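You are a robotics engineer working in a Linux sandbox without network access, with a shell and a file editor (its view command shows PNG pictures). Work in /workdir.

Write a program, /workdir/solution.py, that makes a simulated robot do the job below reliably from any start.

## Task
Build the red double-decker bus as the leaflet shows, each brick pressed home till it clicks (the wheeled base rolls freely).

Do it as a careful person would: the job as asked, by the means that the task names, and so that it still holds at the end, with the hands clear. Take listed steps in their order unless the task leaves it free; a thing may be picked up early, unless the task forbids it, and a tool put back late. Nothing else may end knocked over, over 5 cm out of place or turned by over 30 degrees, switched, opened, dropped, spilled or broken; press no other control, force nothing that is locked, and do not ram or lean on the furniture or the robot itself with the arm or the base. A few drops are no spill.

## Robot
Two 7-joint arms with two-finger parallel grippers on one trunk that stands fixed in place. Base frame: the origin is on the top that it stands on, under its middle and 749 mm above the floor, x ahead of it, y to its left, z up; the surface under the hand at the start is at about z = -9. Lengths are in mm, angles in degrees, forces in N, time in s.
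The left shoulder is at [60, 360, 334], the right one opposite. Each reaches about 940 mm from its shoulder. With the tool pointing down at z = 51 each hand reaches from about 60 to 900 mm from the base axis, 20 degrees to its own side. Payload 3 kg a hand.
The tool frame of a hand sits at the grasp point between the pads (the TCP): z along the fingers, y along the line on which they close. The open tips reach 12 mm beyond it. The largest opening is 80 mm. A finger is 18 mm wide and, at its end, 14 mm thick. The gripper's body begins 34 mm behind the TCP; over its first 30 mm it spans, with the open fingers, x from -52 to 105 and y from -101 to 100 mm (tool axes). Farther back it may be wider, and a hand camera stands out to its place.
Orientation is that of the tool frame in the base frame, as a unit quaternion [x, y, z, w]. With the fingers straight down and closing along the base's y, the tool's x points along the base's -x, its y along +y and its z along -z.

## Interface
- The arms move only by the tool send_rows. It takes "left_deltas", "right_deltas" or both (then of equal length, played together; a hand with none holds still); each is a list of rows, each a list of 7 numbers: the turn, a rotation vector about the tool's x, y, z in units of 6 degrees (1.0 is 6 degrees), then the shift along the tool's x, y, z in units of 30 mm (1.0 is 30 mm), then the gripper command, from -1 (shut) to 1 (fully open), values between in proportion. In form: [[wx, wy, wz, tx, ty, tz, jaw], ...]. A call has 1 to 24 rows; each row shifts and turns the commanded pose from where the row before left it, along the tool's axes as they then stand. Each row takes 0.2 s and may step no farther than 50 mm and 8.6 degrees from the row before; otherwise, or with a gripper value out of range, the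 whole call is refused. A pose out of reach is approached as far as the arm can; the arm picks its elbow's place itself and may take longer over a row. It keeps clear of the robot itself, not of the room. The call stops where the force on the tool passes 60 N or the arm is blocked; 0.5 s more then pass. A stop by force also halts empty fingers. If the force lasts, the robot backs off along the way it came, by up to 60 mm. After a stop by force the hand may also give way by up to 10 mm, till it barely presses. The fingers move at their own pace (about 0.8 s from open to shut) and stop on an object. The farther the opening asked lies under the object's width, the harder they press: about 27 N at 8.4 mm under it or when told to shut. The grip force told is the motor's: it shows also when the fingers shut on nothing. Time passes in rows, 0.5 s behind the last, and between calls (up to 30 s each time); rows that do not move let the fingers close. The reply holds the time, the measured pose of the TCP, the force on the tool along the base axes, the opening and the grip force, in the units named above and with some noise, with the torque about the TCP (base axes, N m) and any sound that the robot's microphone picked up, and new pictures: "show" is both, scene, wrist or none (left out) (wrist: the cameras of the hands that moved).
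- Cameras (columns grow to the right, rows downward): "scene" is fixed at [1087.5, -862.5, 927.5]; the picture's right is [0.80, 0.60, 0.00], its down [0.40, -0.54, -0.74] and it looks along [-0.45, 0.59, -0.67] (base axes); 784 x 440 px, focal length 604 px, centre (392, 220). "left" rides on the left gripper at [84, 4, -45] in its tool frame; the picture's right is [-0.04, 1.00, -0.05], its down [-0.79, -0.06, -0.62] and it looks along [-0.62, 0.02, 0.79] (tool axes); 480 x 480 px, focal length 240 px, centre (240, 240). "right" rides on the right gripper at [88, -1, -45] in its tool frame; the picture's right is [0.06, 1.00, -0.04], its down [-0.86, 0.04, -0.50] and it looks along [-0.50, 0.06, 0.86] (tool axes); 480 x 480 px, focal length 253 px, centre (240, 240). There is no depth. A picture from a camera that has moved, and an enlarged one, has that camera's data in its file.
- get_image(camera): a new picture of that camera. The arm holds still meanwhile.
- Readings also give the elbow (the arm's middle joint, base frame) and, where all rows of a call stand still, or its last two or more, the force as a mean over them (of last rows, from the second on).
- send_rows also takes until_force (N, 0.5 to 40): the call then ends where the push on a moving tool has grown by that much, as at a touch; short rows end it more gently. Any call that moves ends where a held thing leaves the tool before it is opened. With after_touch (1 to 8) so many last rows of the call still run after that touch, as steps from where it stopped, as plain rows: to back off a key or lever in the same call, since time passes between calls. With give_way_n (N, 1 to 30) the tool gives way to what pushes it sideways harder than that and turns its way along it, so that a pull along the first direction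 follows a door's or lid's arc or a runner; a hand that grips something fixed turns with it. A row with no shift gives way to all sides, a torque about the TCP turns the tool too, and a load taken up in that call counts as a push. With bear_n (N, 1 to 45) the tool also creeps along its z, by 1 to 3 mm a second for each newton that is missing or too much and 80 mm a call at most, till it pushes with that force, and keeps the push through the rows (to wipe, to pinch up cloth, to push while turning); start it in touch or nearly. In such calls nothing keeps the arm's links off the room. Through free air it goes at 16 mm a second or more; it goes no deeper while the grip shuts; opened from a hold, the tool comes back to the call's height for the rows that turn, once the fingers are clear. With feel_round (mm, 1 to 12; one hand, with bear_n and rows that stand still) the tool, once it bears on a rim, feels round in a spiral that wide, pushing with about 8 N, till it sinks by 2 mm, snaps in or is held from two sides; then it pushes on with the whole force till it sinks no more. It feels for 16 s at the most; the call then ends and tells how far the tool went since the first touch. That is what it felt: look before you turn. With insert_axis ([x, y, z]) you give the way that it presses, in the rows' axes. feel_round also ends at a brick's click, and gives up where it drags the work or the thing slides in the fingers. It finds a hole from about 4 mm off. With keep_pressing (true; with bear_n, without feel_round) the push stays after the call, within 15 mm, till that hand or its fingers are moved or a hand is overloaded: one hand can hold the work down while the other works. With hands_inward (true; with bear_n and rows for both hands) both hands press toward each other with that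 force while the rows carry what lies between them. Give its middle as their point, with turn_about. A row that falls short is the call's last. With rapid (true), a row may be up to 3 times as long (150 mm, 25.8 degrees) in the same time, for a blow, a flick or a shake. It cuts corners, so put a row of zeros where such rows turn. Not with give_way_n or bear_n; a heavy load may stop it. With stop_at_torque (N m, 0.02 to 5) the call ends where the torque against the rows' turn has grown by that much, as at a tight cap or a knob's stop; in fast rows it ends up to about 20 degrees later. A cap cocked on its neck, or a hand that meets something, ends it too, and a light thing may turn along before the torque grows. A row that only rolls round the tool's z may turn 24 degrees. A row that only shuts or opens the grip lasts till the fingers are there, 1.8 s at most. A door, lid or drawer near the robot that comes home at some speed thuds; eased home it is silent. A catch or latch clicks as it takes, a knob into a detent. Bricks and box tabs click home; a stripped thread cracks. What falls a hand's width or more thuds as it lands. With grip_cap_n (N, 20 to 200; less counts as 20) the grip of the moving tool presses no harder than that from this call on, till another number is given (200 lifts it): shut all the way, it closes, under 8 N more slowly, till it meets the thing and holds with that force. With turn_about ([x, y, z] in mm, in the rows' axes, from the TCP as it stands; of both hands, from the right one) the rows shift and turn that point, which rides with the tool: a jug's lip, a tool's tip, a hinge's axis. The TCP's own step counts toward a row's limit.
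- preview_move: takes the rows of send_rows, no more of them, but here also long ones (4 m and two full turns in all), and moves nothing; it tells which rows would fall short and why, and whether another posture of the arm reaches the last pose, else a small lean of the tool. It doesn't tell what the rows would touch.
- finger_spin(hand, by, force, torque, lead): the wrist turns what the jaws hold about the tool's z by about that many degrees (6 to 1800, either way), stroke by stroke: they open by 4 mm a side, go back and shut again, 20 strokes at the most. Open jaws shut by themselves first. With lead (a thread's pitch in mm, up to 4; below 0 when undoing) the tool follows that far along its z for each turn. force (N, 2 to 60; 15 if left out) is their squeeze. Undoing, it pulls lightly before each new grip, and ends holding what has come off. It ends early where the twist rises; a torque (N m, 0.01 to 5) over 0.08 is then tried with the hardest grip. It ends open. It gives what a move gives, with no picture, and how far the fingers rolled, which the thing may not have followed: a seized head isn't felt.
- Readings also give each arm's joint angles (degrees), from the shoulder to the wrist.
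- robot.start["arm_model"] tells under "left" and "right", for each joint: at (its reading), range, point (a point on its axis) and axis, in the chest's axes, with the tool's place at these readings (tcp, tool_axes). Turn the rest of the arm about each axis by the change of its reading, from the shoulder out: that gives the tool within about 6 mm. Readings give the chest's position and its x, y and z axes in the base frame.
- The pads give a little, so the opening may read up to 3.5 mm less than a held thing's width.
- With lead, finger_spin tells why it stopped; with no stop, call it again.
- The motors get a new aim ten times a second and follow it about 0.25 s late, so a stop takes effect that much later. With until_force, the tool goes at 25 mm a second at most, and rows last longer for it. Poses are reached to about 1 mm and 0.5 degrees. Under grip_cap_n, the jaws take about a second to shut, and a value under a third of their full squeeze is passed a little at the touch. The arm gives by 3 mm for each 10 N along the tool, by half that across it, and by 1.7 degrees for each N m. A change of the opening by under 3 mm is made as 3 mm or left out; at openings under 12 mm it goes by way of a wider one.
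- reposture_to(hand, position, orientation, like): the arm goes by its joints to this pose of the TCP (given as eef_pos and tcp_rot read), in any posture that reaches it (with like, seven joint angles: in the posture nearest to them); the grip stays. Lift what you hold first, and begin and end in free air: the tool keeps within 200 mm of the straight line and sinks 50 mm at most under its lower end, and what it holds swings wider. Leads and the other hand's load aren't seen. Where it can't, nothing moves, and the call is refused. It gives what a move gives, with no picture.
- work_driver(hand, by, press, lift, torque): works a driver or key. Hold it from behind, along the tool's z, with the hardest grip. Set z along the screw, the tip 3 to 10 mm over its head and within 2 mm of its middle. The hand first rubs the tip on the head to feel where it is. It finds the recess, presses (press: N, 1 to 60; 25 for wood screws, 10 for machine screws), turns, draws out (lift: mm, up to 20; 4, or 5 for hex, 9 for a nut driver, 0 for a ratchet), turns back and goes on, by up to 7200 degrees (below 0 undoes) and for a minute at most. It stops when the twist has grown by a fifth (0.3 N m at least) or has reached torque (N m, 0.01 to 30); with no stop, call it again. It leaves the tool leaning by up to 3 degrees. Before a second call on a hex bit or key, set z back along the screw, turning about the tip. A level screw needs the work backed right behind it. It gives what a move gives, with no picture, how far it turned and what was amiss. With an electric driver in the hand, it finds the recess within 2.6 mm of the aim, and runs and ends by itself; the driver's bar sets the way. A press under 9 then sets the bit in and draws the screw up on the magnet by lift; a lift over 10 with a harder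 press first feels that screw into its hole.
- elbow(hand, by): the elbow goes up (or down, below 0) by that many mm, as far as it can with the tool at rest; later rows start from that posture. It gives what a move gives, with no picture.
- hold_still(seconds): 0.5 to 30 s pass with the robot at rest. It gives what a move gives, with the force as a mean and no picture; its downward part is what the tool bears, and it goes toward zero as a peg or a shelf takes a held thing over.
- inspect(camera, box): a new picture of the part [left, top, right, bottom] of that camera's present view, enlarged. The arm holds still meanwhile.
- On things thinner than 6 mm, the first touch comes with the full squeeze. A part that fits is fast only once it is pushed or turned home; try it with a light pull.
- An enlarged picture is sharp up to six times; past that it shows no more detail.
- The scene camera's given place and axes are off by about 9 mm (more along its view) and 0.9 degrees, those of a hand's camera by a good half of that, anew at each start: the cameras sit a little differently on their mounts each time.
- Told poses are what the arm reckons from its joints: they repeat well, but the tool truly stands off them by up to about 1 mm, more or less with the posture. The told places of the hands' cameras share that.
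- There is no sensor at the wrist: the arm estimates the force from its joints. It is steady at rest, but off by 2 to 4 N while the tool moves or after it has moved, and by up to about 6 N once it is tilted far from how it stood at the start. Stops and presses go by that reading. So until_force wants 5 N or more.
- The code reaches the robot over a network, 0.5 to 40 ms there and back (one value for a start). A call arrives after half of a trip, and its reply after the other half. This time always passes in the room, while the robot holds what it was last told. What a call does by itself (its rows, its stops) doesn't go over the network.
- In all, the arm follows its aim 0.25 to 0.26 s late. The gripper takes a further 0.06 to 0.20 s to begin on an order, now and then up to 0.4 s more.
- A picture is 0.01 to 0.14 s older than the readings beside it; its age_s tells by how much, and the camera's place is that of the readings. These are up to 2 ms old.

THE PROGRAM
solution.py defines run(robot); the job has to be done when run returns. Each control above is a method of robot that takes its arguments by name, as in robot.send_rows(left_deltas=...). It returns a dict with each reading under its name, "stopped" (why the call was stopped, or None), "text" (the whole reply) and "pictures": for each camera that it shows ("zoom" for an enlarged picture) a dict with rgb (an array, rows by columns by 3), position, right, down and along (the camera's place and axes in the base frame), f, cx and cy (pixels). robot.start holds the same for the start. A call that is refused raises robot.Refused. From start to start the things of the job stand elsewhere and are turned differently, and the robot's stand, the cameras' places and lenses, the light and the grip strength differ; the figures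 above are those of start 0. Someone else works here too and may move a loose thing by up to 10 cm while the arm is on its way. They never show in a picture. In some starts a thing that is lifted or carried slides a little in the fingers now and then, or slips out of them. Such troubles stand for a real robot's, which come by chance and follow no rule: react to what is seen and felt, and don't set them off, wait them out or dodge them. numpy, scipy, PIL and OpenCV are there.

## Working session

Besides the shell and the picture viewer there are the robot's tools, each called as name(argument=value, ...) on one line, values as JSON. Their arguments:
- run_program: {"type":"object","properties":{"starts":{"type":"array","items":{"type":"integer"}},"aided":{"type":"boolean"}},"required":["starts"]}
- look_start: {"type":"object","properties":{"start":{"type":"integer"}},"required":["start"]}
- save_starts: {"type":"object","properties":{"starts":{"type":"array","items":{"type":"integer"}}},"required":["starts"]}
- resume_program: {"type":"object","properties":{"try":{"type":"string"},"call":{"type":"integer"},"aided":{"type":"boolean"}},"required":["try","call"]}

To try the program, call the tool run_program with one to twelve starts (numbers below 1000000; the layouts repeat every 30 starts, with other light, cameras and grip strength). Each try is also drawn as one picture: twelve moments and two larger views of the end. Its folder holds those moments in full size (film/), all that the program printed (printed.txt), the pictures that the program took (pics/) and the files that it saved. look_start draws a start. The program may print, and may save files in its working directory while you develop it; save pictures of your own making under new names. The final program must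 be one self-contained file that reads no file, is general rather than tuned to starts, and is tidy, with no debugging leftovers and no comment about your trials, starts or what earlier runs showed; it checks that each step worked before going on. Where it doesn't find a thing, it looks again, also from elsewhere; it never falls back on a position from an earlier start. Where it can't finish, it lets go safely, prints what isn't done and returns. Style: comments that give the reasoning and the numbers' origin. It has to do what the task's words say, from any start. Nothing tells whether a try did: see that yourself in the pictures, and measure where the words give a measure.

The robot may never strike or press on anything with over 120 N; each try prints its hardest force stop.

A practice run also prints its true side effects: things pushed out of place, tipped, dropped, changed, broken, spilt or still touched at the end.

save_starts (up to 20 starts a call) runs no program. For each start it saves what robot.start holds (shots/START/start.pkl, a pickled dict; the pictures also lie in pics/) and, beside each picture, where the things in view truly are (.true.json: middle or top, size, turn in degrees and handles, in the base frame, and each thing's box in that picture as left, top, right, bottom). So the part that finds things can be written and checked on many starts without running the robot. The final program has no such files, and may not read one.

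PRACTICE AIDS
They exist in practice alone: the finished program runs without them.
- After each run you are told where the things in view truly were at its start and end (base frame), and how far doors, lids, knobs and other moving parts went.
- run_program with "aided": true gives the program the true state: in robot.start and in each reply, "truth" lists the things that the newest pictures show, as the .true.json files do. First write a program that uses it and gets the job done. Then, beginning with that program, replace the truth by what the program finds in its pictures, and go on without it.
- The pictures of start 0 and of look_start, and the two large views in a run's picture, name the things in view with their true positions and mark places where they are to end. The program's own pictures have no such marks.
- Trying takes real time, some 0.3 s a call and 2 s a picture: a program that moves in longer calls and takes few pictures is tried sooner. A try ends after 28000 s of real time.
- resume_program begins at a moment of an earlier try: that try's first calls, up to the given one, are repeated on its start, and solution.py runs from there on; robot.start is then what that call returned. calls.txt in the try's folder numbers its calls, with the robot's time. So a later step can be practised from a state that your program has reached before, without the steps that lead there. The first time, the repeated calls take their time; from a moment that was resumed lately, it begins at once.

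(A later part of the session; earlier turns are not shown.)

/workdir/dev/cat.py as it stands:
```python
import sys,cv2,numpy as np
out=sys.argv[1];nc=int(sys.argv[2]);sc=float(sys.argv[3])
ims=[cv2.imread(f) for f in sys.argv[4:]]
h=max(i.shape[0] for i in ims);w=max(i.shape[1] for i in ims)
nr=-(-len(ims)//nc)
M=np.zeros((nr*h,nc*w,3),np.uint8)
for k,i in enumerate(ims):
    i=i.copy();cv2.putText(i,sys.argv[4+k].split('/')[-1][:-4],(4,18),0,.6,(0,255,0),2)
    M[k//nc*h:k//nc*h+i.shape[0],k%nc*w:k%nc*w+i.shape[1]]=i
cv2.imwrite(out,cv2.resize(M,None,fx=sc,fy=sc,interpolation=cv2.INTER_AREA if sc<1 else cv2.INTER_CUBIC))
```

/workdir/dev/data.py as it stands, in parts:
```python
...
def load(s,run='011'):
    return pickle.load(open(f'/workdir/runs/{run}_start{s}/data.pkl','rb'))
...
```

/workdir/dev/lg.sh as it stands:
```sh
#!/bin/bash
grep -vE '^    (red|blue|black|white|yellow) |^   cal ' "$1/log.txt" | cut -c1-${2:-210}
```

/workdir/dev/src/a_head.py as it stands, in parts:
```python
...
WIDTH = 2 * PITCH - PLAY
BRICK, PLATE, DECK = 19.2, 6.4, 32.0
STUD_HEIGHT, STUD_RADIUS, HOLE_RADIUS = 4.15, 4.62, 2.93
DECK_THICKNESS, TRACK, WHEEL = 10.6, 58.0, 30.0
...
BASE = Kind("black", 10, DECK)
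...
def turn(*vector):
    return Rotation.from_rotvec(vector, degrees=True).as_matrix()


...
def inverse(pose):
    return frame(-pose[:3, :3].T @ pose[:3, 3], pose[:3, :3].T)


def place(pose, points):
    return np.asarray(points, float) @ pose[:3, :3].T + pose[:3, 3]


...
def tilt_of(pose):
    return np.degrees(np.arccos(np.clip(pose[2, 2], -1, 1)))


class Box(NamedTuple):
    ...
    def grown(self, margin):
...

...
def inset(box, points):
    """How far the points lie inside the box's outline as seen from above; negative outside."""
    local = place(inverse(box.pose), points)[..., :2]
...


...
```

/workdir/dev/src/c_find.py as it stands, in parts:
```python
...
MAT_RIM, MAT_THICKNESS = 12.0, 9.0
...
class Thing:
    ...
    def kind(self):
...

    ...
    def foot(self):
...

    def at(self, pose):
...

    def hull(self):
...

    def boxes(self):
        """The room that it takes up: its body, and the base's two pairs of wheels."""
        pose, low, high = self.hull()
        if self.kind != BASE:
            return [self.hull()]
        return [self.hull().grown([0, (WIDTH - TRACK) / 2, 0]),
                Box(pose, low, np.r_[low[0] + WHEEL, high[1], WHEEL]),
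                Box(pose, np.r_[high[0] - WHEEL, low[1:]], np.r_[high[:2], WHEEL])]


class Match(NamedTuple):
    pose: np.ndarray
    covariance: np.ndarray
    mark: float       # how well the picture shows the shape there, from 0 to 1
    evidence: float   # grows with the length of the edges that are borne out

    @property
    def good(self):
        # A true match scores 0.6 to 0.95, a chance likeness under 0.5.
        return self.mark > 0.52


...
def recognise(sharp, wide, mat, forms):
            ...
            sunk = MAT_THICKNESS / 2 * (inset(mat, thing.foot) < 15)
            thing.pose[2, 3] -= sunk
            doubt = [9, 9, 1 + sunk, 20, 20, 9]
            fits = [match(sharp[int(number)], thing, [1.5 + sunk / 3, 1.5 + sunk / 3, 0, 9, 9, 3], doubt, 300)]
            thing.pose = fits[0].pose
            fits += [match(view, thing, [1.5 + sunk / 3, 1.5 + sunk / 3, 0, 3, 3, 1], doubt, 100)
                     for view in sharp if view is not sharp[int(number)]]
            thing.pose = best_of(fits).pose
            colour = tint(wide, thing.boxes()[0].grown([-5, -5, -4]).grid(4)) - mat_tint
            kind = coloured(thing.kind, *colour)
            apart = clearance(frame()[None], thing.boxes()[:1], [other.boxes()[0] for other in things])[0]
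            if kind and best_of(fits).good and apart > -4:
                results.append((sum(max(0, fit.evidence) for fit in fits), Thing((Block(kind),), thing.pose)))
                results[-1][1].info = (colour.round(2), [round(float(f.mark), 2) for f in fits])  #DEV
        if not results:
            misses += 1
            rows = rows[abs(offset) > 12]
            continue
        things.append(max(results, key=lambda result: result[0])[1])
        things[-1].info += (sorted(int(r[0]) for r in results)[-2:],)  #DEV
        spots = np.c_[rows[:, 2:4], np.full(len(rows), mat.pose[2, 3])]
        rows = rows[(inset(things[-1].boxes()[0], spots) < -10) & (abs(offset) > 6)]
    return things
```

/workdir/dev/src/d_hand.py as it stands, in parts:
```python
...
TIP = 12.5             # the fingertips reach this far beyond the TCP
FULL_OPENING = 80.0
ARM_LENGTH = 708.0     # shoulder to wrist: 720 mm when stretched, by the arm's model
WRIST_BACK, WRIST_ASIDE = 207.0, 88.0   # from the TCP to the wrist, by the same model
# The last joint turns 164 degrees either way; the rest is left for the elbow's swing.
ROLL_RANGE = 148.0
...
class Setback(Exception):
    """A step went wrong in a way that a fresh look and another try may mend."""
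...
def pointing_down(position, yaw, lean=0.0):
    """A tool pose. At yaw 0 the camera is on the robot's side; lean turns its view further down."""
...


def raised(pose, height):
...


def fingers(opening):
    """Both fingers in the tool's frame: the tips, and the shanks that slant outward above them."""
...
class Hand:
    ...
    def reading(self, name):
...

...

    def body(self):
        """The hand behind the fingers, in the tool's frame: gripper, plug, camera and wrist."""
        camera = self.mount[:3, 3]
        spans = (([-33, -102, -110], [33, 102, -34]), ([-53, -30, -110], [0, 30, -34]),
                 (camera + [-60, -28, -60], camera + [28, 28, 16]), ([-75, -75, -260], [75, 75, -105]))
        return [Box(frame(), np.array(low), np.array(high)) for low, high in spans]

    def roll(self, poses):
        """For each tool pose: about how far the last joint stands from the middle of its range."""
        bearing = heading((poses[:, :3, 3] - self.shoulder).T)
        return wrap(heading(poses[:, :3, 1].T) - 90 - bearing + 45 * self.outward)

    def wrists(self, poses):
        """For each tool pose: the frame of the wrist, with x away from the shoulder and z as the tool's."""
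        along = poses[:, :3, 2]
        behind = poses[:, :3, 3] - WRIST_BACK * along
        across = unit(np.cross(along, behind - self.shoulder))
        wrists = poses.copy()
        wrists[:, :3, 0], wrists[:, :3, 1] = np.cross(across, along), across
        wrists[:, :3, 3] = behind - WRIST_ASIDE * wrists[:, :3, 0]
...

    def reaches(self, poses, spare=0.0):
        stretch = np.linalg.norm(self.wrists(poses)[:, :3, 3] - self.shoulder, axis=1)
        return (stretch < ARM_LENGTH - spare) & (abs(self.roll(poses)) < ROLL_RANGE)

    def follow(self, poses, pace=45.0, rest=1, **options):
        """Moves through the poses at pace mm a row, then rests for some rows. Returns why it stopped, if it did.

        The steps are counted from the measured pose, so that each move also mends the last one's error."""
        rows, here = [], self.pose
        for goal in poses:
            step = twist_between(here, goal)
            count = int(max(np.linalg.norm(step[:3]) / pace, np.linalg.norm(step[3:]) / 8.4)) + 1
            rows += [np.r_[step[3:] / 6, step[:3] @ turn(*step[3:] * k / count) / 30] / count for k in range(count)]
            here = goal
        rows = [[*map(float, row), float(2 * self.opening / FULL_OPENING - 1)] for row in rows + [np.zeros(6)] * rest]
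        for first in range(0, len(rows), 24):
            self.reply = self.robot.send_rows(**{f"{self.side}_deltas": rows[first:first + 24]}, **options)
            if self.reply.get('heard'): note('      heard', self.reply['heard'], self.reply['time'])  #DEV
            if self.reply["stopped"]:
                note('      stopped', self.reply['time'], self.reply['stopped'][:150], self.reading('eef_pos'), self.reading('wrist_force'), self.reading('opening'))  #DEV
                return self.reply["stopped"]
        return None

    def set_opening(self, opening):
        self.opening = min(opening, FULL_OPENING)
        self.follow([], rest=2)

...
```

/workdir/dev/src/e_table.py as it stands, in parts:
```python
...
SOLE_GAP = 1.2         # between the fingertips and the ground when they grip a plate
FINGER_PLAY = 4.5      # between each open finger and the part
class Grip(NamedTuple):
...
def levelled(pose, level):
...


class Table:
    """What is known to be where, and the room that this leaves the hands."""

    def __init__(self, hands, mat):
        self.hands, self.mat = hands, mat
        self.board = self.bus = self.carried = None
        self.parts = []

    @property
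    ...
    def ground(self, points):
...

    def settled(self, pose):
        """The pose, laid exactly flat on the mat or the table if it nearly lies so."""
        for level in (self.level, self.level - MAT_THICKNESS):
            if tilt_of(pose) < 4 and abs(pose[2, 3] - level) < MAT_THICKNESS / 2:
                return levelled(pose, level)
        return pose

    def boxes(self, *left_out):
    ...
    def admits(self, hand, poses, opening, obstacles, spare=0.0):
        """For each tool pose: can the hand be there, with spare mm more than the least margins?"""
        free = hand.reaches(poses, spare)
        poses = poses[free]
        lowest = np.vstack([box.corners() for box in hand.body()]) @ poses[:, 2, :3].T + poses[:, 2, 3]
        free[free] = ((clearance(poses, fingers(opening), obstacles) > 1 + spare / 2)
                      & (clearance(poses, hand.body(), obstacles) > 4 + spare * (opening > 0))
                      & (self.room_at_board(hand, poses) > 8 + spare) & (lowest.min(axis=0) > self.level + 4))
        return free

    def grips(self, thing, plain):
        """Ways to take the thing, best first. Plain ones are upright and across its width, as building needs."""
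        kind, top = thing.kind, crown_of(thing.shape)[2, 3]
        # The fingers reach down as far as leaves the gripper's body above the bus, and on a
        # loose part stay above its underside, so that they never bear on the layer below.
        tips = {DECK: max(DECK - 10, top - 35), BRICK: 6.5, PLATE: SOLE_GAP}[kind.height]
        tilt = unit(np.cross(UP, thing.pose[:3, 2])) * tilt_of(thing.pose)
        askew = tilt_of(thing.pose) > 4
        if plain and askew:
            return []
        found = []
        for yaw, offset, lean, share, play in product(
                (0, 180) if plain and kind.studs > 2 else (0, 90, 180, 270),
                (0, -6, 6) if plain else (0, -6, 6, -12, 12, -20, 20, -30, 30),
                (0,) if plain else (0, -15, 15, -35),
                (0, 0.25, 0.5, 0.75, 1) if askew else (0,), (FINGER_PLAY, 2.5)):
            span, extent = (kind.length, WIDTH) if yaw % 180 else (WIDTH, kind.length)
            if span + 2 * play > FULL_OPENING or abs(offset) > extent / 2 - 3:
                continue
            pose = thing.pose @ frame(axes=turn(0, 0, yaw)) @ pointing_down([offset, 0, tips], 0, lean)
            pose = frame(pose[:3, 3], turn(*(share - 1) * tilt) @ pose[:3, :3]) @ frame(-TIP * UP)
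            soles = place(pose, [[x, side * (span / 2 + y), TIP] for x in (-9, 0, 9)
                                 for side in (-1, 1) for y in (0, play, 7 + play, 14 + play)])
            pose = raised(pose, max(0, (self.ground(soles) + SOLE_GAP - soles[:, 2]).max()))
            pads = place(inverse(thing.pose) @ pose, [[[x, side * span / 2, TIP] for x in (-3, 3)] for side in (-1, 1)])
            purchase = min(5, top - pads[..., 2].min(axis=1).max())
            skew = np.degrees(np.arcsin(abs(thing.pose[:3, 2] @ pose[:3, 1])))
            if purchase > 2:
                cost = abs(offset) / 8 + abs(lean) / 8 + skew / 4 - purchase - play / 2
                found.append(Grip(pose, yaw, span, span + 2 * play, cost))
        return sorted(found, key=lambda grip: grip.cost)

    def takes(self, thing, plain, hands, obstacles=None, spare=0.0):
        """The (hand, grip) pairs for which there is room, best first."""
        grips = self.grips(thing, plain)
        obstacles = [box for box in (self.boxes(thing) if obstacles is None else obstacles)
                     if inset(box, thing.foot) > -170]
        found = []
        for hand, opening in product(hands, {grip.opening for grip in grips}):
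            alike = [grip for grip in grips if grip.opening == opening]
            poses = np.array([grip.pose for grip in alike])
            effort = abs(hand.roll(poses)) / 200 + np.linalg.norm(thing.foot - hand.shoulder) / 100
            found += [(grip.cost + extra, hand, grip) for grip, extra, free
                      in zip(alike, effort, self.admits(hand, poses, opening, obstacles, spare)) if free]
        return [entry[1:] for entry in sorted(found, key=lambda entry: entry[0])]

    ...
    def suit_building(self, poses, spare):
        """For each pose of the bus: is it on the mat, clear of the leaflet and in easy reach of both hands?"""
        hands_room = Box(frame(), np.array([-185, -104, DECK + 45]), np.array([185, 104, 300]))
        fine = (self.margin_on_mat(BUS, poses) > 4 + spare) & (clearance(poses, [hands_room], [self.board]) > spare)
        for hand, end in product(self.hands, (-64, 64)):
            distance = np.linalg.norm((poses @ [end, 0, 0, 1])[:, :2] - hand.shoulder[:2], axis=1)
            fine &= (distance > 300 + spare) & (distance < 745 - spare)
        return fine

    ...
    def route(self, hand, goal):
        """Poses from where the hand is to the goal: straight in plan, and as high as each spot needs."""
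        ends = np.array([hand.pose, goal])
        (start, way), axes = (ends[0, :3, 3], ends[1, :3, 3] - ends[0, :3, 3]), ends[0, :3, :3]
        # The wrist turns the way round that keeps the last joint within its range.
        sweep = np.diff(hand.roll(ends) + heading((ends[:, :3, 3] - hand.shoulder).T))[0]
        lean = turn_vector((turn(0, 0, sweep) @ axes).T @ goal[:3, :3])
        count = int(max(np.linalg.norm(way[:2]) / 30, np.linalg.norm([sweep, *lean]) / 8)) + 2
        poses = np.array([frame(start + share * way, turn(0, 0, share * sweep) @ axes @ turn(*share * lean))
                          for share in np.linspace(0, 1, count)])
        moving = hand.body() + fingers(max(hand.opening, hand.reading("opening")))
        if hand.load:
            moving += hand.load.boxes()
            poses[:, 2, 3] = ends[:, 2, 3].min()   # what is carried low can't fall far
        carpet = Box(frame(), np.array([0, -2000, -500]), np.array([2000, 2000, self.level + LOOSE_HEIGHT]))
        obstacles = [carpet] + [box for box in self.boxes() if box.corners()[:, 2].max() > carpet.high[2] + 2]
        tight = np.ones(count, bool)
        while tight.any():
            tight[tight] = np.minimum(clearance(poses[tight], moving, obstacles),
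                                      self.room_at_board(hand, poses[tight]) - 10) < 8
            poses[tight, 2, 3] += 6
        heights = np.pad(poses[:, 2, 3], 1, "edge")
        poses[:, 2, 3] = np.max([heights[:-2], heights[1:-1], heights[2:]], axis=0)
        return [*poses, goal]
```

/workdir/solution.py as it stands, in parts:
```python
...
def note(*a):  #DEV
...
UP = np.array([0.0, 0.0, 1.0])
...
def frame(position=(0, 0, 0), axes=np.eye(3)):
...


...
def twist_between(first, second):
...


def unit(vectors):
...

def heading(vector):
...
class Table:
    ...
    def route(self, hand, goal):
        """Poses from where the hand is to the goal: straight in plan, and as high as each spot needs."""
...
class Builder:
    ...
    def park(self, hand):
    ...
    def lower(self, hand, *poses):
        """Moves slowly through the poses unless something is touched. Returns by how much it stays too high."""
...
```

```bash
cd /workdir && for r in runs/01[2-6]*; do [ -f $r/log.txt ] && dev/lg.sh $r 330 | grep -B4 -A2 'held thing left' | grep -E 'ADD|MOVE|shut|held|SETBACK|heard' | sed "s|^|$r |" | sed 's/the commanded pose is now the measured one//' | cut -c1-260; done; grep -h 'load mark' runs/016*/log.txt | python -c "
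import sys,re,numpy as np
for l in sys.stdin:
    v=np.array(re.findall(r'\[([^\]]*)\]',l)[0].split(),float)
    if abs(v).max()>1.5: print(l[:80].rstrip())
"
```

```text
runs/016_start0    shut short -0.65 z 14.25 err [0.04 0.2  0.55] 30.7 27.3 [ 1.  -1.1  0.8]
runs/016_start0       stopped 751.6 stopped in row 9 (left hand): the held thing left the tool;  [508.2 151.  100.2] [ 0.9 -0.8 -0.9] 0.0
runs/016_start0 SETBACK the left hand didn't get where it was sent (stopped in row 9 (left hand): the held thing left the tool; )
runs/016_start0 ADD 17 red 2x5 plate [499.14 161.85  -0.35] 764.4 cpu 95.95
runs/016_start2 ADD 12 black 2x2 brick [ 618.33 -185.74    1.49] 572.3 cpu 65.07
runs/016_start2    shut short -0.09 z 19.01 err [-0.07  0.95  0.01] 30.6 49.0 [-1.5 -0.2  0.5]
runs/016_start2       stopped 585.2 stopped in row 12 (right hand): the held thing left the tool;  [499.9  86.9 131.1] [-0.2  0.6 -0.7] 0.0
runs/016_start2 SETBACK the right hand didn't get where it was sent (stopped in row 12 (right hand): the held thing left the tool; )
runs/016_start2 MOVE black 2x2 brick [510.82  60.99   1.49] 598.3
runs/016_start2 ADD 15 blue 2x4 brick [ 694.87 -177.05    1.49] 703.6 cpu 82.78
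runs/016_start2    shut short 0.41 z 19.51 err [-0.25  0.06  0.51] 30.6 49.0 [-0.6 -0.8 -0.7]
runs/016_start2       stopped 717.5 stopped in row 11 (right hand): the held thing left the tool;  [548.4  50.9  75.4] [-0.3 -0.7 -0.1] 0.0
runs/016_start2 SETBACK the right hand didn't get where it was sent (stopped in row 11 (right hand): the held thing left the tool; )
runs/016_start2 ADD 15 blue 2x4 brick [568.44  18.5    1.49] 734.3 cpu 93.34
   load mark 0.86 [ 0.26 -0.46 -2.19  0.18 -3.78 -0.38] sd [0.16 0.02 0.07 0.1
   load mark 0.84 [-0.3   0.01 -3.06  0.15  0.24 -0.15] sd [0.18 0.03 0.11 0.16
   load mark 0.9 [-0.33  0.12 -1.53  0.2  -0.01 -0.52] sd [0.12 0.02 0.06 0.11 0
```

```bash
cd /workdir && ls shots/11 shots/11/pics; python dev/cat.py dev/v.png 2 1 shots/11/pics/*scene.png shots/17/pics/*scene.png shots/0/pics/*scene.png shots/5/pics/*scene.png
```

```text
shots/11:
pics
start.pkl

shots/11/pics:
000_left.json
000_left.png
000_left.true.json
000_right.json
000_right.png
000_right.true.json
000_scene.json
000_scene.png
000_scene.true.json
```

View /workdir/dev/v.png

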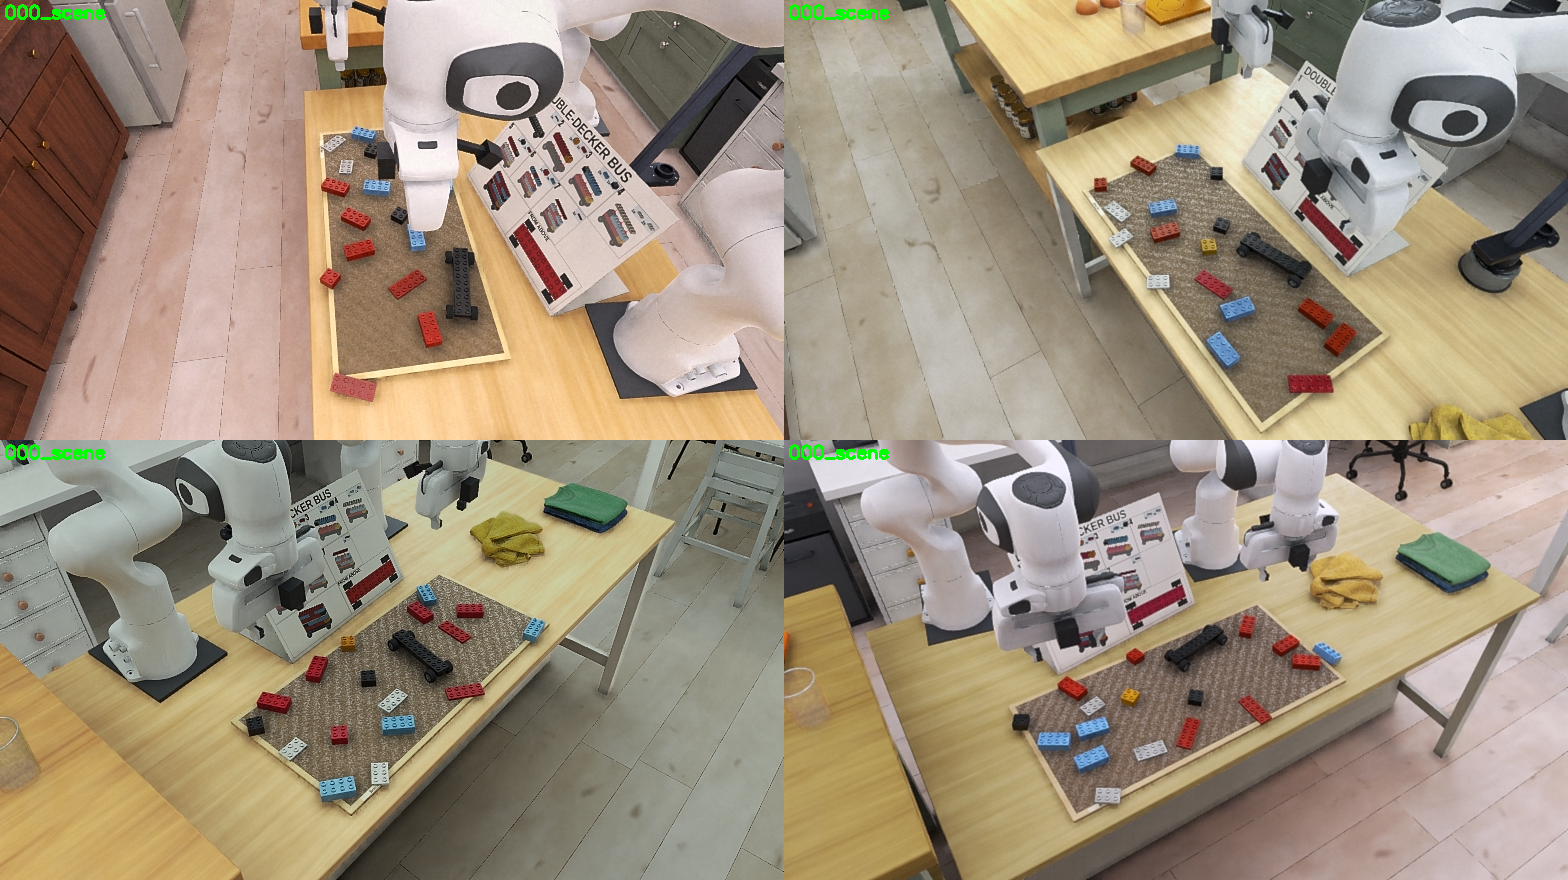

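View /workdir/runs/016_start11/film.png

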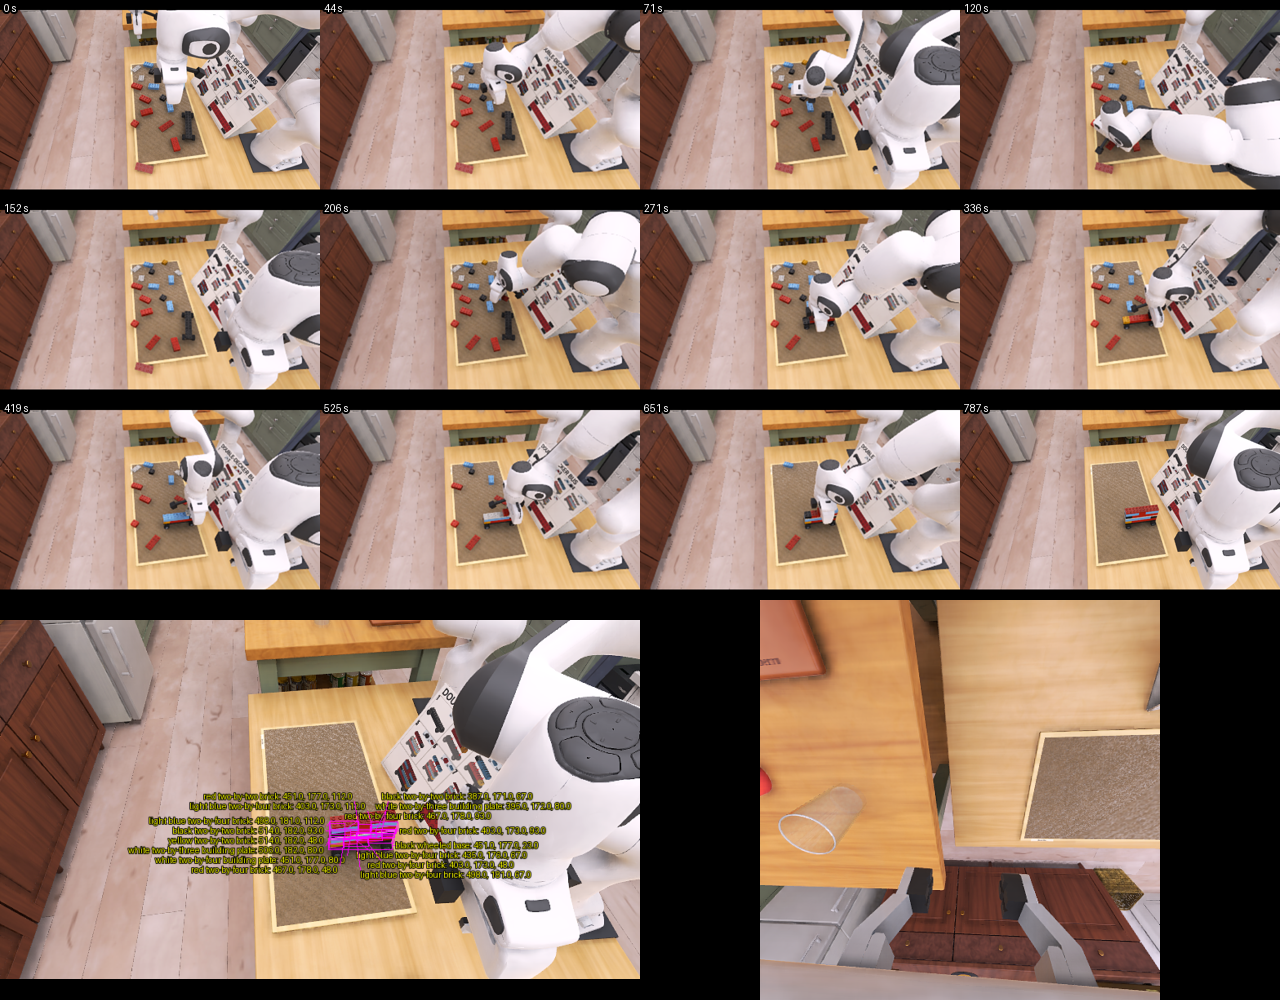

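```bash
cd /workdir && python - <<'E'
import re
p='dev/src/d_hand.py';s=open(p).read()
s=s.replace('''    def set_opening(self, opening):''','''    def straighten(self):
        """Swings the elbow back above the line from shoulder to wrist, while the tool stays put.

        Left to itself the elbow wanders sideways from move to move, towards the furniture.
        It comes back in steps of 25 degrees, on which the tool strays by less than 10 mm."""
        pose, joints = self.pose, self.reading("joint angles")
        upright = joints * [0, np.cos(np.radians(joints[2])), 0, 1, 0, 1, 0]
        upright[0] = -self.outward * heading(self.wrists(pose[None])[0, :3, 3] - self.shoulder)
        upright[6] = self.outward * self.roll(pose[None])[0] - 45
        steps = int((abs(joints[2]) + 12) // 25)
        for step in range(1, steps + 1):
            try:
                self.reply = self.robot.reposture_to(
                    hand=self.side, position=pose[:3, 3].tolist(),
                    orientation=Rotation.from_matrix(pose[:3, :3]).as_quat().tolist(),
                    like=(joints + (upright - joints) * step / steps).tolist())
            except self.robot.Refused:
                note('   straighten refused', traceback.format_exc()[-200:])  #DEV
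                return
        if steps: note('   straighten', joints.round(), self.reading('joint angles').round(), twist_between(pose, self.pose))  #DEV

    def set_opening(self, opening):''')
open(p,'w').write(s)
E
cat > dev/exp/land.py <<'E'

def run(robot):
    b = Builder(robot)
    rng = np.random.default_rng(1)
    for h in b.hands: b.park(h)
    res = {k: [] for k in range(4)}
    for h in b.hands[::-1]:
        for k in range(24):
            while True:
                p = pointing_down([rng.uniform(430, 650), rng.uniform(-200, 200), rng.uniform(90, 130)], rng.uniform(-180, 180))
                if h.reaches(p[None], 30)[0] and p[0,3] > 480: break
            h.follow(b.table.route(h, raised(p, 35))); h.straighten()
            v = k % 4
            side = unit(np.cross(UP, p[:3, 3] - h.shoulder))
            rad = np.cross(side, UP)
            aside = frame([0 * side, 2.5 * side, 2.5 * side + 2.5 * rad, 2.5 * side][v])
            b.lower(h, aside @ raised(p, 30), aside @ raised(p, 9))
            e = []
            for n in range(4):
                h.follow([aside @ raised(p, 9)] * (n > 0) + [raised(p, 7), p], pace=[45, 45, 45, 2][v])
                d = (h.pose - p)[:3, 3]; e.append([d @ rad, d @ side, d[2]])
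            res[v].append(e)
        b.park(h)
    for v, e in res.items():
        e = np.array(e)
        note(v, 'mean', e.mean(0).tolist().__repr__()[:0], e.mean(0).ravel(), 'rms', np.sqrt((e ** 2).mean(0)).ravel())
E
cat dev/src/[a-f]*.py dev/exp/land.py > solution.py
```

```text
(no output)
```

run_program(starts=[0,13])

```text
start 0: the program ran to its end; ended at 687 s after 344 calls; force stops 0; side effects: none; picture: runs/018_start0/film.png
truly, at the start (base frame, mm): black wheeled base middle [528.0, -22.0, 18.0], turned 165.0 degrees; red two-by-four brick middle [531.0, 188.0, 11.0], turned -144.0 degrees; red two-by-four brick middle [368.0, -188.0, 11.0], turned -65.0 degrees; yellow two-by-two brick middle [370.0, -83.0, 11.0], turned 42.0 degrees; black two-by-two brick middle [381.0, -384.0, 11.0], turned -126.0 degrees; light blue two-by-four brick middle [410.0, 177.0, 11.0], turned -37.0 degrees; light blue two-by-four brick middle [690.0, 216.0, 11.0], turned 97.0 degrees; white two-by-three building plate middle [478.0, -379.0, 5.0], turned -92.0 degrees; white two-by-four building plate middle [557.0, -161.0, 5.0], turned -92.0 degrees; white two-by-three building plate middle [649.0, -325.0, 5.0], turned -51.0 degrees; red two-by-four brick middle [365.0, -316.0, 11.0], turned 21.0 degrees; red two-by-four brick middle [437.0, 111.0, 11.0], turned -15.0 degrees; black two-by-two brick middle [478.0, -144.0, 11.0], turned 42.0 degrees; light blue two-by-four brick middle [609.0, -213.0, 11.0], turned 43.0 degrees; red two-by-two brick middle [531.0, -302.0, 11.0], turned 132.0 degrees; light blue two-by-four brick middle [611.0, -401.0, 11.0], turned -131.0 degrees
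truly, at the end (base frame, mm): black wheeled base middle [528.0, -22.0, 18.0], turned 165.0 degrees; red two-by-four brick middle [531.0, 188.0, 11.0], turned -144.0 degrees; red two-by-four brick middle [368.0, -188.0, 11.0], turned -65.0 degrees; yellow two-by-two brick middle [370.0, -83.0, 11.0], turned 42.0 degrees; black two-by-two brick middle [381.0, -384.0, 11.0], turned -126.0 degrees; light blue two-by-four brick middle [410.0, 177.0, 11.0], turned -37.0 degrees; light blue two-by-four brick middle [690.0, 216.0, 11.0], turned 97.0 degrees; white two-by-three building plate middle [478.0, -379.0, 5.0], turned -92.0 degrees; white two-by-four building plate middle [557.0, -161.0, 5.0], turned -92.0 degrees; white two-by-three building plate middle [649.0, -325.0, 5.0], turned -51.0 degrees; red two-by-four brick middle [365.0, -316.0, 11.0], turned 21.0 degrees; red two-by-four brick middle [437.0, 111.0, 11.0], turned -15.0 degrees; black two-by-two brick middle [478.0, -144.0, 11.0], turned 42.0 degrees; light blue two-by-four brick middle [609.0, -213.0, 11.0], turned 43.0 degrees; red two-by-two brick middle [531.0, -302.0, 11.0], turned 132.0 degrees; light blue two-by-four brick middle [611.0, -401.0, 11.0], turned -131.0 degrees

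start 13: the program ran to its end; ended at 674 s after 340 calls; force stops 0; side effects: none; picture: runs/018_start13/film.png
truly, at the start (base frame, mm): black wheeled base middle [439.0, 158.0, 21.0], turned 108.0 degrees; red two-by-four brick middle [414.0, -118.0, 15.0], turned -47.0 degrees; red two-by-four brick middle [357.0, -343.0, 15.0], turned 69.0 degrees; yellow two-by-two brick middle [515.0, -174.0, 15.0], turned -66.0 degrees; black two-by-two brick middle [612.0, -59.0, 15.0], turned 6.0 degrees; light blue two-by-four brick middle [551.0, 138.0, 15.0], turned -129.0 degrees; light blue two-by-four brick middle [496.0, -290.0, 15.0], turned -44.0 degrees; white two-by-three building plate middle [575.0, -368.0, 8.0], turned 162.0 degrees; white two-by-four building plate middle [374.0, -194.0, 8.0], turned -138.0 degrees; white two-by-three building plate middle [618.0, -166.0, 8.0], turned 131.0 degrees; red two-by-four brick middle [376.0, 39.0, 15.0], turned -75.0 degrees; red two-by-four brick middle [602.0, 35.0, 15.0], turned -87.0 degrees; black two-by-two brick middle [374.0, -34.0, 15.0], turned 75.0 degrees; light blue two-by-four brick middle [399.0, -307.0, 15.0], turned 155.0 degrees; red two-by-two brick middle [600.0, -320.0, 15.0], turned 63.0 degrees; light blue two-by-four brick middle [509.0, 44.0, 15.0], turned -155.0 degrees
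truly, at the end (base frame, mm): black wheeled base middle [439.0, 158.0, 21.0], turned 108.0 degrees; red two-by-four brick middle [414.0, -118.0, 15.0], turned -47.0 degrees; red two-by-four brick middle [357.0, -343.0, 15.0], turned 69.0 degrees; yellow two-by-two brick middle [515.0, -174.0, 15.0], turned -66.0 degrees; black two-by-two brick middle [612.0, -59.0, 15.0], turned 6.0 degrees; light blue two-by-four brick middle [551.0, 138.0, 15.0], turned -129.0 degrees; light blue two-by-four brick middle [496.0, -290.0, 15.0], turned -44.0 degrees; white two-by-three building plate middle [575.0, -368.0, 8.0], turned 162.0 degrees; white two-by-four building plate middle [374.0, -194.0, 8.0], turned -138.0 degrees; white two-by-three building plate middle [618.0, -166.0, 8.0], turned 131.0 degrees; red two-by-four brick middle [376.0, 39.0, 15.0], turned -75.0 degrees; red two-by-four brick middle [602.0, 35.0, 15.0], turned -87.0 degrees; black two-by-two brick middle [374.0, -34.0, 15.0], turned 75.0 degrees; light blue two-by-four brick middle [399.0, -307.0, 15.0], turned 155.0 degrees; red two-by-two brick middle [600.0, -320.0, 15.0], turned 63.0 degrees; light blue two-by-four brick middle [509.0, 44.0, 15.0], turned -155.0 degrees
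```

```bash
cd /workdir && for r in runs/018_start0 runs/018_start13; do grep -c straighten $r/log.txt; grep straighten $r/log.txt | head -5; grep refused $r/log.txt; grep mean $r/log.txt; done
```

```text
32
   straighten [  36.   46.   16.   82.  -14.   54. -106.] [  49.   45.   -2.   82.    1.   53. -114.] [ 0.47  0.16  0.3  -0.04 -0.23 -0.  ]
   straighten [ 81.  21. -44. 127.  24.  40.  53.] [ 37.  15.  -0. 127.   1.  38.  69.] [-0.15  0.33  0.1   0.19 -0.17  0.  ]
   straighten [  -7.   29.   36.  115.  -24.   43. -130.] [  24.   24.    3.  116.   -2.   40. -145.] [ 0.46 -0.36 -0.1   0.22 -0.13 -0.11]
   straighten [ 59.  51. -25.  71.  22.  63.  42.] [42. 48.  0. 72. -0. 61. 52.] [-0.02 -0.1  -0.1   0.01  0.11 -0.24]
   straighten [   2.   36.   32.  102.  -24.   50. -144.] [  27.   31.    3.  102.   -2.   47. -158.] [-0.12  0.08 -0.4   0.02 -0.23  0.  ]
0 mean  [ 0.16  0.17  0.23 -0.1  -0.06 -0.19 -0.15 -0.06  0.01  0.14 -0.   -0.07] rms [0.29 0.43 0.42 0.27 0.33 0.51 0.38 0.27 0.32 0.35 0.24 0.36]
1 mean  [-0.1  -0.02  0.11  0.03 -0.01 -0.07 -0.1   0.08  0.08  0.09 -0.09 -0.01] rms [0.42 0.31 0.47 0.42 0.34 0.44 0.49 0.32 0.31 0.45 0.44 0.28]
2 mean  [ 0.02 -0.13 -0.   -0.07  0.02 -0.16  0.02  0.07  0.27  0.17 -0.   -0.11] rms [0.39 0.35 0.43 0.32 0.37 0.37 0.23 0.37 0.52 0.38 0.38 0.36]
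3 mean  [ 0.01  0.01 -0.19 -0.2  -0.08 -0.14 -0.05  0.02 -0.23  0.12 -0.05 -0.17] rms [0.35 0.29 0.36 0.43 0.35 0.46 0.21 0.19 0.44 0.34 0.27 0.28]
31
   straighten [ 70.  17. -32. 128.  15.  38.  59.] [ 37.  15.  -0. 128.   0.  37.  69.] [ 0.33  0.14  0.    0.11 -0.03 -0.11]
   straighten [  -8.   28.   36.  116.  -24.   43. -130.] [  24.   23.    3.  117.   -2.   40. -145.] [ 0.26  0.47 -0.2   0.01  0.11 -0.  ]
   straighten [ 59.  51. -25.  71.  22.  63.  42.] [42. 48. -0. 72.  0. 61. 52.] [ 0.08 -0.12 -0.2   0.12  0.1  -0.  ]
   straighten [   2.   36.   32.  102.  -24.   50. -144.] [  28.   31.    3.  103.   -2.   47. -157.] [ 0.24 -0.26 -0.3   0.11  0.12  0.  ]
   straighten [ 66.  13. -45. 140.  18.  32.  35.] [ 21.   9.  -2. 141.   0.  30.  48.] [ 0.4  -0.1   0.3   0.08 -0.14 -0.  ]
0 mean  [-0.16 -0.13  0.01  0.07 -0.09 -0.08 -0.09  0.17  0.13  0.06 -0.01 -0.07] rms [0.39 0.49 0.4  0.37 0.38 0.24 0.31 0.36 0.25 0.31 0.31 0.26]
1 mean  [ 0.07 -0.1   0.34 -0.17  0.01 -0.19  0.11  0.05 -0.03 -0.04 -0.02  0.06] rms [0.49 0.38 0.47 0.48 0.38 0.45 0.31 0.26 0.36 0.37 0.31 0.35]
2 mean  [-0.15 -0.04  0.02  0.22  0.15  0.08 -0.14 -0.21  0.02  0.1   0.05 -0.06] rms [0.38 0.32 0.28 0.36 0.38 0.29 0.46 0.37 0.35 0.48 0.29 0.2 ]
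3 mean  [ 0.09  0.03  0.14 -0.06  0.1  -0.32  0.2  -0.03 -0.11 -0.14 -0.01 -0.25] rms [0.44 0.42 0.37 0.27 0.21 0.64 0.33 0.36 0.4  0.32 0.29 0.39]
```

```bash
cd /workdir && cp -r dev/src dev/src_v016 && cat > dev/ed.py <<'E'
def edit(name, *pairs):
    p=f'/workdir/dev/src/{name}.py';s=open(p).read()
    for a,b in zip(pairs[::2],pairs[1::2]):
        if isinstance(a,tuple):
            assert s.count(a[0])==1,(a[0],s.count(a[0]));i=s.index(a[0]);j=s.index(a[1],i+1) if a[1] else len(s);s=s[:i]+b+s[j:]
        else:
            assert s.count(a)==1,(a,s.count(a));s=s.replace(a,b)
    open(p,'w').write(s)
E
cd dev && python - <<'E'
from ed import edit
edit('c_find',
('    def boxes(self):','\n\nclass Match'),'''    def body(self):
        """The hull without the wheels."""
        return self.hull().grown([0, (WIDTH - TRACK) / 2 * (self.kind == BASE), 0])

    def boxes(self):
        """The room that it takes up. For the bus: its whole layers, the newest one, and the pairs of wheels."""
        if self.kind != BASE:
            return [self.hull()]
        (_, low, high), newest, floor = self.hull(), self.shape[-1], DECK - DECK_THICKNESS
        spans = (([low[0], -WIDTH / 2, floor], [high[0], WIDTH / 2, max(newest.z, DECK) + STUD_HEIGHT]),
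                 ([low[0], -WIDTH / 2, floor], newest.body()[1] + STUD_HEIGHT * UP),
                 (low, [low[0] + WHEEL, high[1], WHEEL]), ([high[0] - WHEEL, *low[1:]], [*high[:2], WHEEL]))
        return [Box(self.pose, np.array(first), np.array(last)) for first, last in spans]

    def summit(self):
        """The point above its middle, at the height of its highest corner."""
        corners = self.hull().corners()
        return np.r_[corners.mean(axis=0)[:2], corners[:, 2].max()]
''',
'thing.boxes()[0].grown([-5, -5, -4])','thing.body().grown([-5, -5, -4])',
'thing.boxes()[:1], [other.boxes()[0] for other in things]','[thing.body()], [other.body() for other in things]',
'inset(things[-1].boxes()[0], spots)','inset(things[-1].body(), spots)')

edit('d_hand',
'''ARM_LENGTH = 708.0     # shoulder to wrist: 720 mm when stretched, by the arm's model
''','''# From shoulder to wrist the arm's model gives 205 mm when folded and 720 mm when stretched.
FOLDED, STRETCHED = 213.0, 708.0
''',
('    def reaches(self','    def follow('),'''    def reaches(self, poses, spare=0.0):
        """For each tool pose: do the joints allow it, and the way straight up from it?"""
        wrist = self.wrists(poses)[:, :3, 3] - self.shoulder
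        # The wrist bends far enough to point the fingers back at the shoulder, but only some
        # 25 degrees away from it. Pointing them sideways uses up part of the last joint's range.
        away = unit(wrist * [1, 1, 0])
        forward, sideways = (away * poses[:, :3, 2]).sum(axis=1), abs(np.cross(away, poses[:, :3, 2])[:, 2])
        return ((np.linalg.norm(wrist[:, :2], axis=1) > FOLDED + spare) & (np.linalg.norm(wrist, axis=1) < STRETCHED - spare)
                & (forward < 0.45) & (sideways < 0.7) & (abs(self.roll(poses)) < ROLL_RANGE - 60 * sideways))

''',
'''            if self.reply["stopped"]:
''','''            if self.load and self.reading("opening") < PLATE / 2:
                kind, self.load = self.load.kind, None
                note('      SLIP', self.reply['time'], self.reading('eef_pos'))  #DEV
                raise Setback(f"the {kind} slipped out of the fingers")
            if self.reply["stopped"]:
''')

edit('e_table',
'''class Table:''','''def resting(thing):
    """The thing as a box that stands on whichever face is lowest: the pose of that face, and its size."""
    pose, low, high = thing.body()
    quarters = ((0, 0, 0), (90, 0, 0), (-90, 0, 0), (0, 90, 0), (0, -90, 0), (180, 0, 0))
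    axes = max((turn(*quarter) for quarter in quarters), key=lambda axes: pose[2, :3] @ axes[:, 2])
    size = abs((high - low) @ axes)
    return pose @ frame((low + high) / 2, axes) @ frame(-size[2] / 2 * UP), size


def release(hand, load):
    """How to let go of the load: its pose relative to the one in which it is to lie, and how bad that is.

    The hand's bulk may keep it from laying a part flat. The part is then set on an edge and
    topples the rest of the way: onto its underside if that can be had, or else onto its side."""
    hinge, tilts = np.round(load.pose[1, :3]), np.arange(-130, 131, 2)
    extent = WIDTH if hinge[0] else load.kind.length
    axes = Rotation.from_rotvec(tilts[:, None] * hinge, degrees=True).as_matrix()
    bulk = [box.grown(6) for box in hand.body()] + fingers(WIDTH)
    sole = (load.at(frame()).hull().corners() @ axes[:, 2].T).min(axis=0)
    lowest = (place(inverse(load.pose), np.vstack([box.corners() for box in bulk])) @ axes[:, 2].T).min(axis=0)
    fall = np.maximum(0, sole - lowest)
    poised = np.degrees(np.arctan2(extent, load.kind.height + 2))
    costs = abs(tilts) + 1.5 * fall + 100 * np.digitize(abs(tilts) + 6, [poised, 180 - poised])
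    best = costs.argmin()
    edge = np.sign(tilts[best]) * extent / 2 * np.cross(hinge, UP)
    return frame([*(edge - axes[best] @ edge)[:2], fall[best] - sole[best]], axes[best]), costs[best]


class Table:''',
'''    def settled(self, pose):
        """The pose, laid exactly flat on the mat or the table if it nearly lies so."""
        for level in (self.level, self.level - MAT_THICKNESS):
            if tilt_of(pose) < 4 and abs(pose[2, 3] - level) < MAT_THICKNESS / 2:
                return levelled(pose, level)
        return pose
''','''    def bed_of(self, thing):
        """The height of the mat or the table if the thing lies flat on it, else None."""
        for level in (self.level, self.level - MAT_THICKNESS):
            if tilt_of(thing.pose) < 4 and abs(thing.foot[2] - level) < MAT_THICKNESS / 2:
                return level
        return None

    def shift_heights(self, rise):
        """Heights as an arm reckons them differ by a millimetre or two between arms and places."""
        self.mat.pose[2, 3] += rise
        for thing in [self.bus, *self.parts]:
            thing.pose = raised(thing.pose, rise)
''',
'> 4 + spare * (opening > 0))','> 4 + spare)',
('    def grips(self','    def takes('),'''    def grips(self, thing, plain):
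        """Ways to take the thing, best first. Plain ones are upright and across its width, as building needs."""
        if plain and self.bed_of(thing) is None:
            return []
        kind, (sole, size) = thing.kind, resting(thing)
        askew, tumbled = tilt_of(sole) > 4, sole[:3, 2] @ thing.pose[:3, 2] < 0.5
        tilt = unit(np.cross(UP, sole[:3, 2])) * tilt_of(sole)
        top = size[2] - STUD_HEIGHT * (not tumbled)
        # The fingers reach down as far as leaves the gripper's body above the bus, and on a
        # loose part stay above its underside, so that they never bear on the layer below.
        # A tumbled part is taken by its top, which leaves the hand the most room to lean.
        tips = top - 9 if tumbled else {DECK: max(DECK - 10, top - 35), BRICK: 6.5, PLATE: SOLE_GAP}[kind.height]
        found = []
        for yaw, offset, lean, share, play in product(
                (0, 180) if plain and kind.studs > 2 else (0, 90, 180, 270),
                (0, -6, 6) if plain else (0, -6, 6, -12, 12, -20, 20, -28, 28),
                (0,) if plain else (0, 15, -15, 25, -22, 38),
                (0, 0.25, 0.5, 0.75, 1) if askew else (0,), (FINGER_PLAY, 2.5)):
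            span, extent = size[:2] if yaw % 180 else size[1::-1]
            pose = sole @ frame(axes=turn(0, 0, yaw)) @ pointing_down([offset, 0, tips], 0, lean)
            across = pose[:3, 1]
            if span + 2 * play > FULL_OPENING or abs(offset) > extent / 2 - 3 or abs(across @ thing.pose[:3, 2]) > 0.5:
                continue
            pose = frame(pose[:3, 3], turn(*(share - 1) * tilt) @ pose[:3, :3]) @ frame(-TIP * UP)
            soles = place(pose, [[x, side * (span / 2 + y), TIP] for x in (-9, 0, 9)
                                 for side in (-1, 1) for y in (0, play, 7 + play, 14 + play)])
            pose = raised(pose, max(0, (self.ground(soles) + SOLE_GAP - soles[:, 2]).max()))
            pads = place(inverse(sole) @ pose, [[[x, side * span / 2, TIP] for x in (-3, 3)] for side in (-1, 1)])
            purchase = min(5, top - pads[..., 2].min(axis=1).max())
            skew = np.degrees(np.arccos(min(1, across @ pose[:3, 1])))
            if purchase > 2 and skew < 15:
                cost = abs(offset) / 8 + abs(lean) / 8 + skew / 4 - purchase - play / 2
                if askew or tumbled:
                    cost += release(self.hands[0], thing.at(inverse(pose) @ thing.pose))[1] / 4
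                found.append(Grip(pose, yaw * (not tumbled), span, span + 2 * play, cost))
        return sorted(found, key=lambda grip: grip.cost)

''',
'(distance > 300 + spare)','(distance > 310 + spare)',
'''        moving = hand.body() + fingers''','''        wrists = hand.wrists(poses)[:, :2, 3] - hand.shoulder[:2]
        poses[1:-1, :2, 3] += (unit(wrists) * np.maximum(0, FOLDED - np.linalg.norm(wrists, axis=1))[:, None])[1:-1]
        moving = hand.body() + fingers''',
'straight in plan, and as high as each spot needs.','straight but for the arm\'s own base, and as high as each spot needs.')
E
grep -n "grip.yaw\|settled" src/*.py | cut -c1-150
```

```text
src/e_table.py:177:            for hand, grip in {grip.yaw: (hand, grip) for hand, grip
src/f_job.py:15:        self.site, self.settled = None, False
src/f_job.py:67:        table.parts = [thing.at(table.settled(thing.pose)) for thing in things if thing.kind != BASE]
src/f_job.py:170:            thing.pose = table.settled(thing.pose)
src/f_job.py:181:        note('   hover', hand.side, 'yaw', grip.yaw, 'open', grip.opening, 'cost', grip.cost, 'mark', found.mark, change)  #DEV
src/f_job.py:197:        square = frame(axes=turn(0, 0, grip.yaw * (thing.kind.studs == 2)))
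src/f_job.py:264:        if self.site is None and (tilt_of(bus.pose) > 3 or not table.suit_building(bus.pose[None], 0)[0] or not self.settled):
src/f_job.py:265:            self.site, self.settled = table.best_site(self.stuck()), True
src/f_job.py:293:            self.settled = False
```

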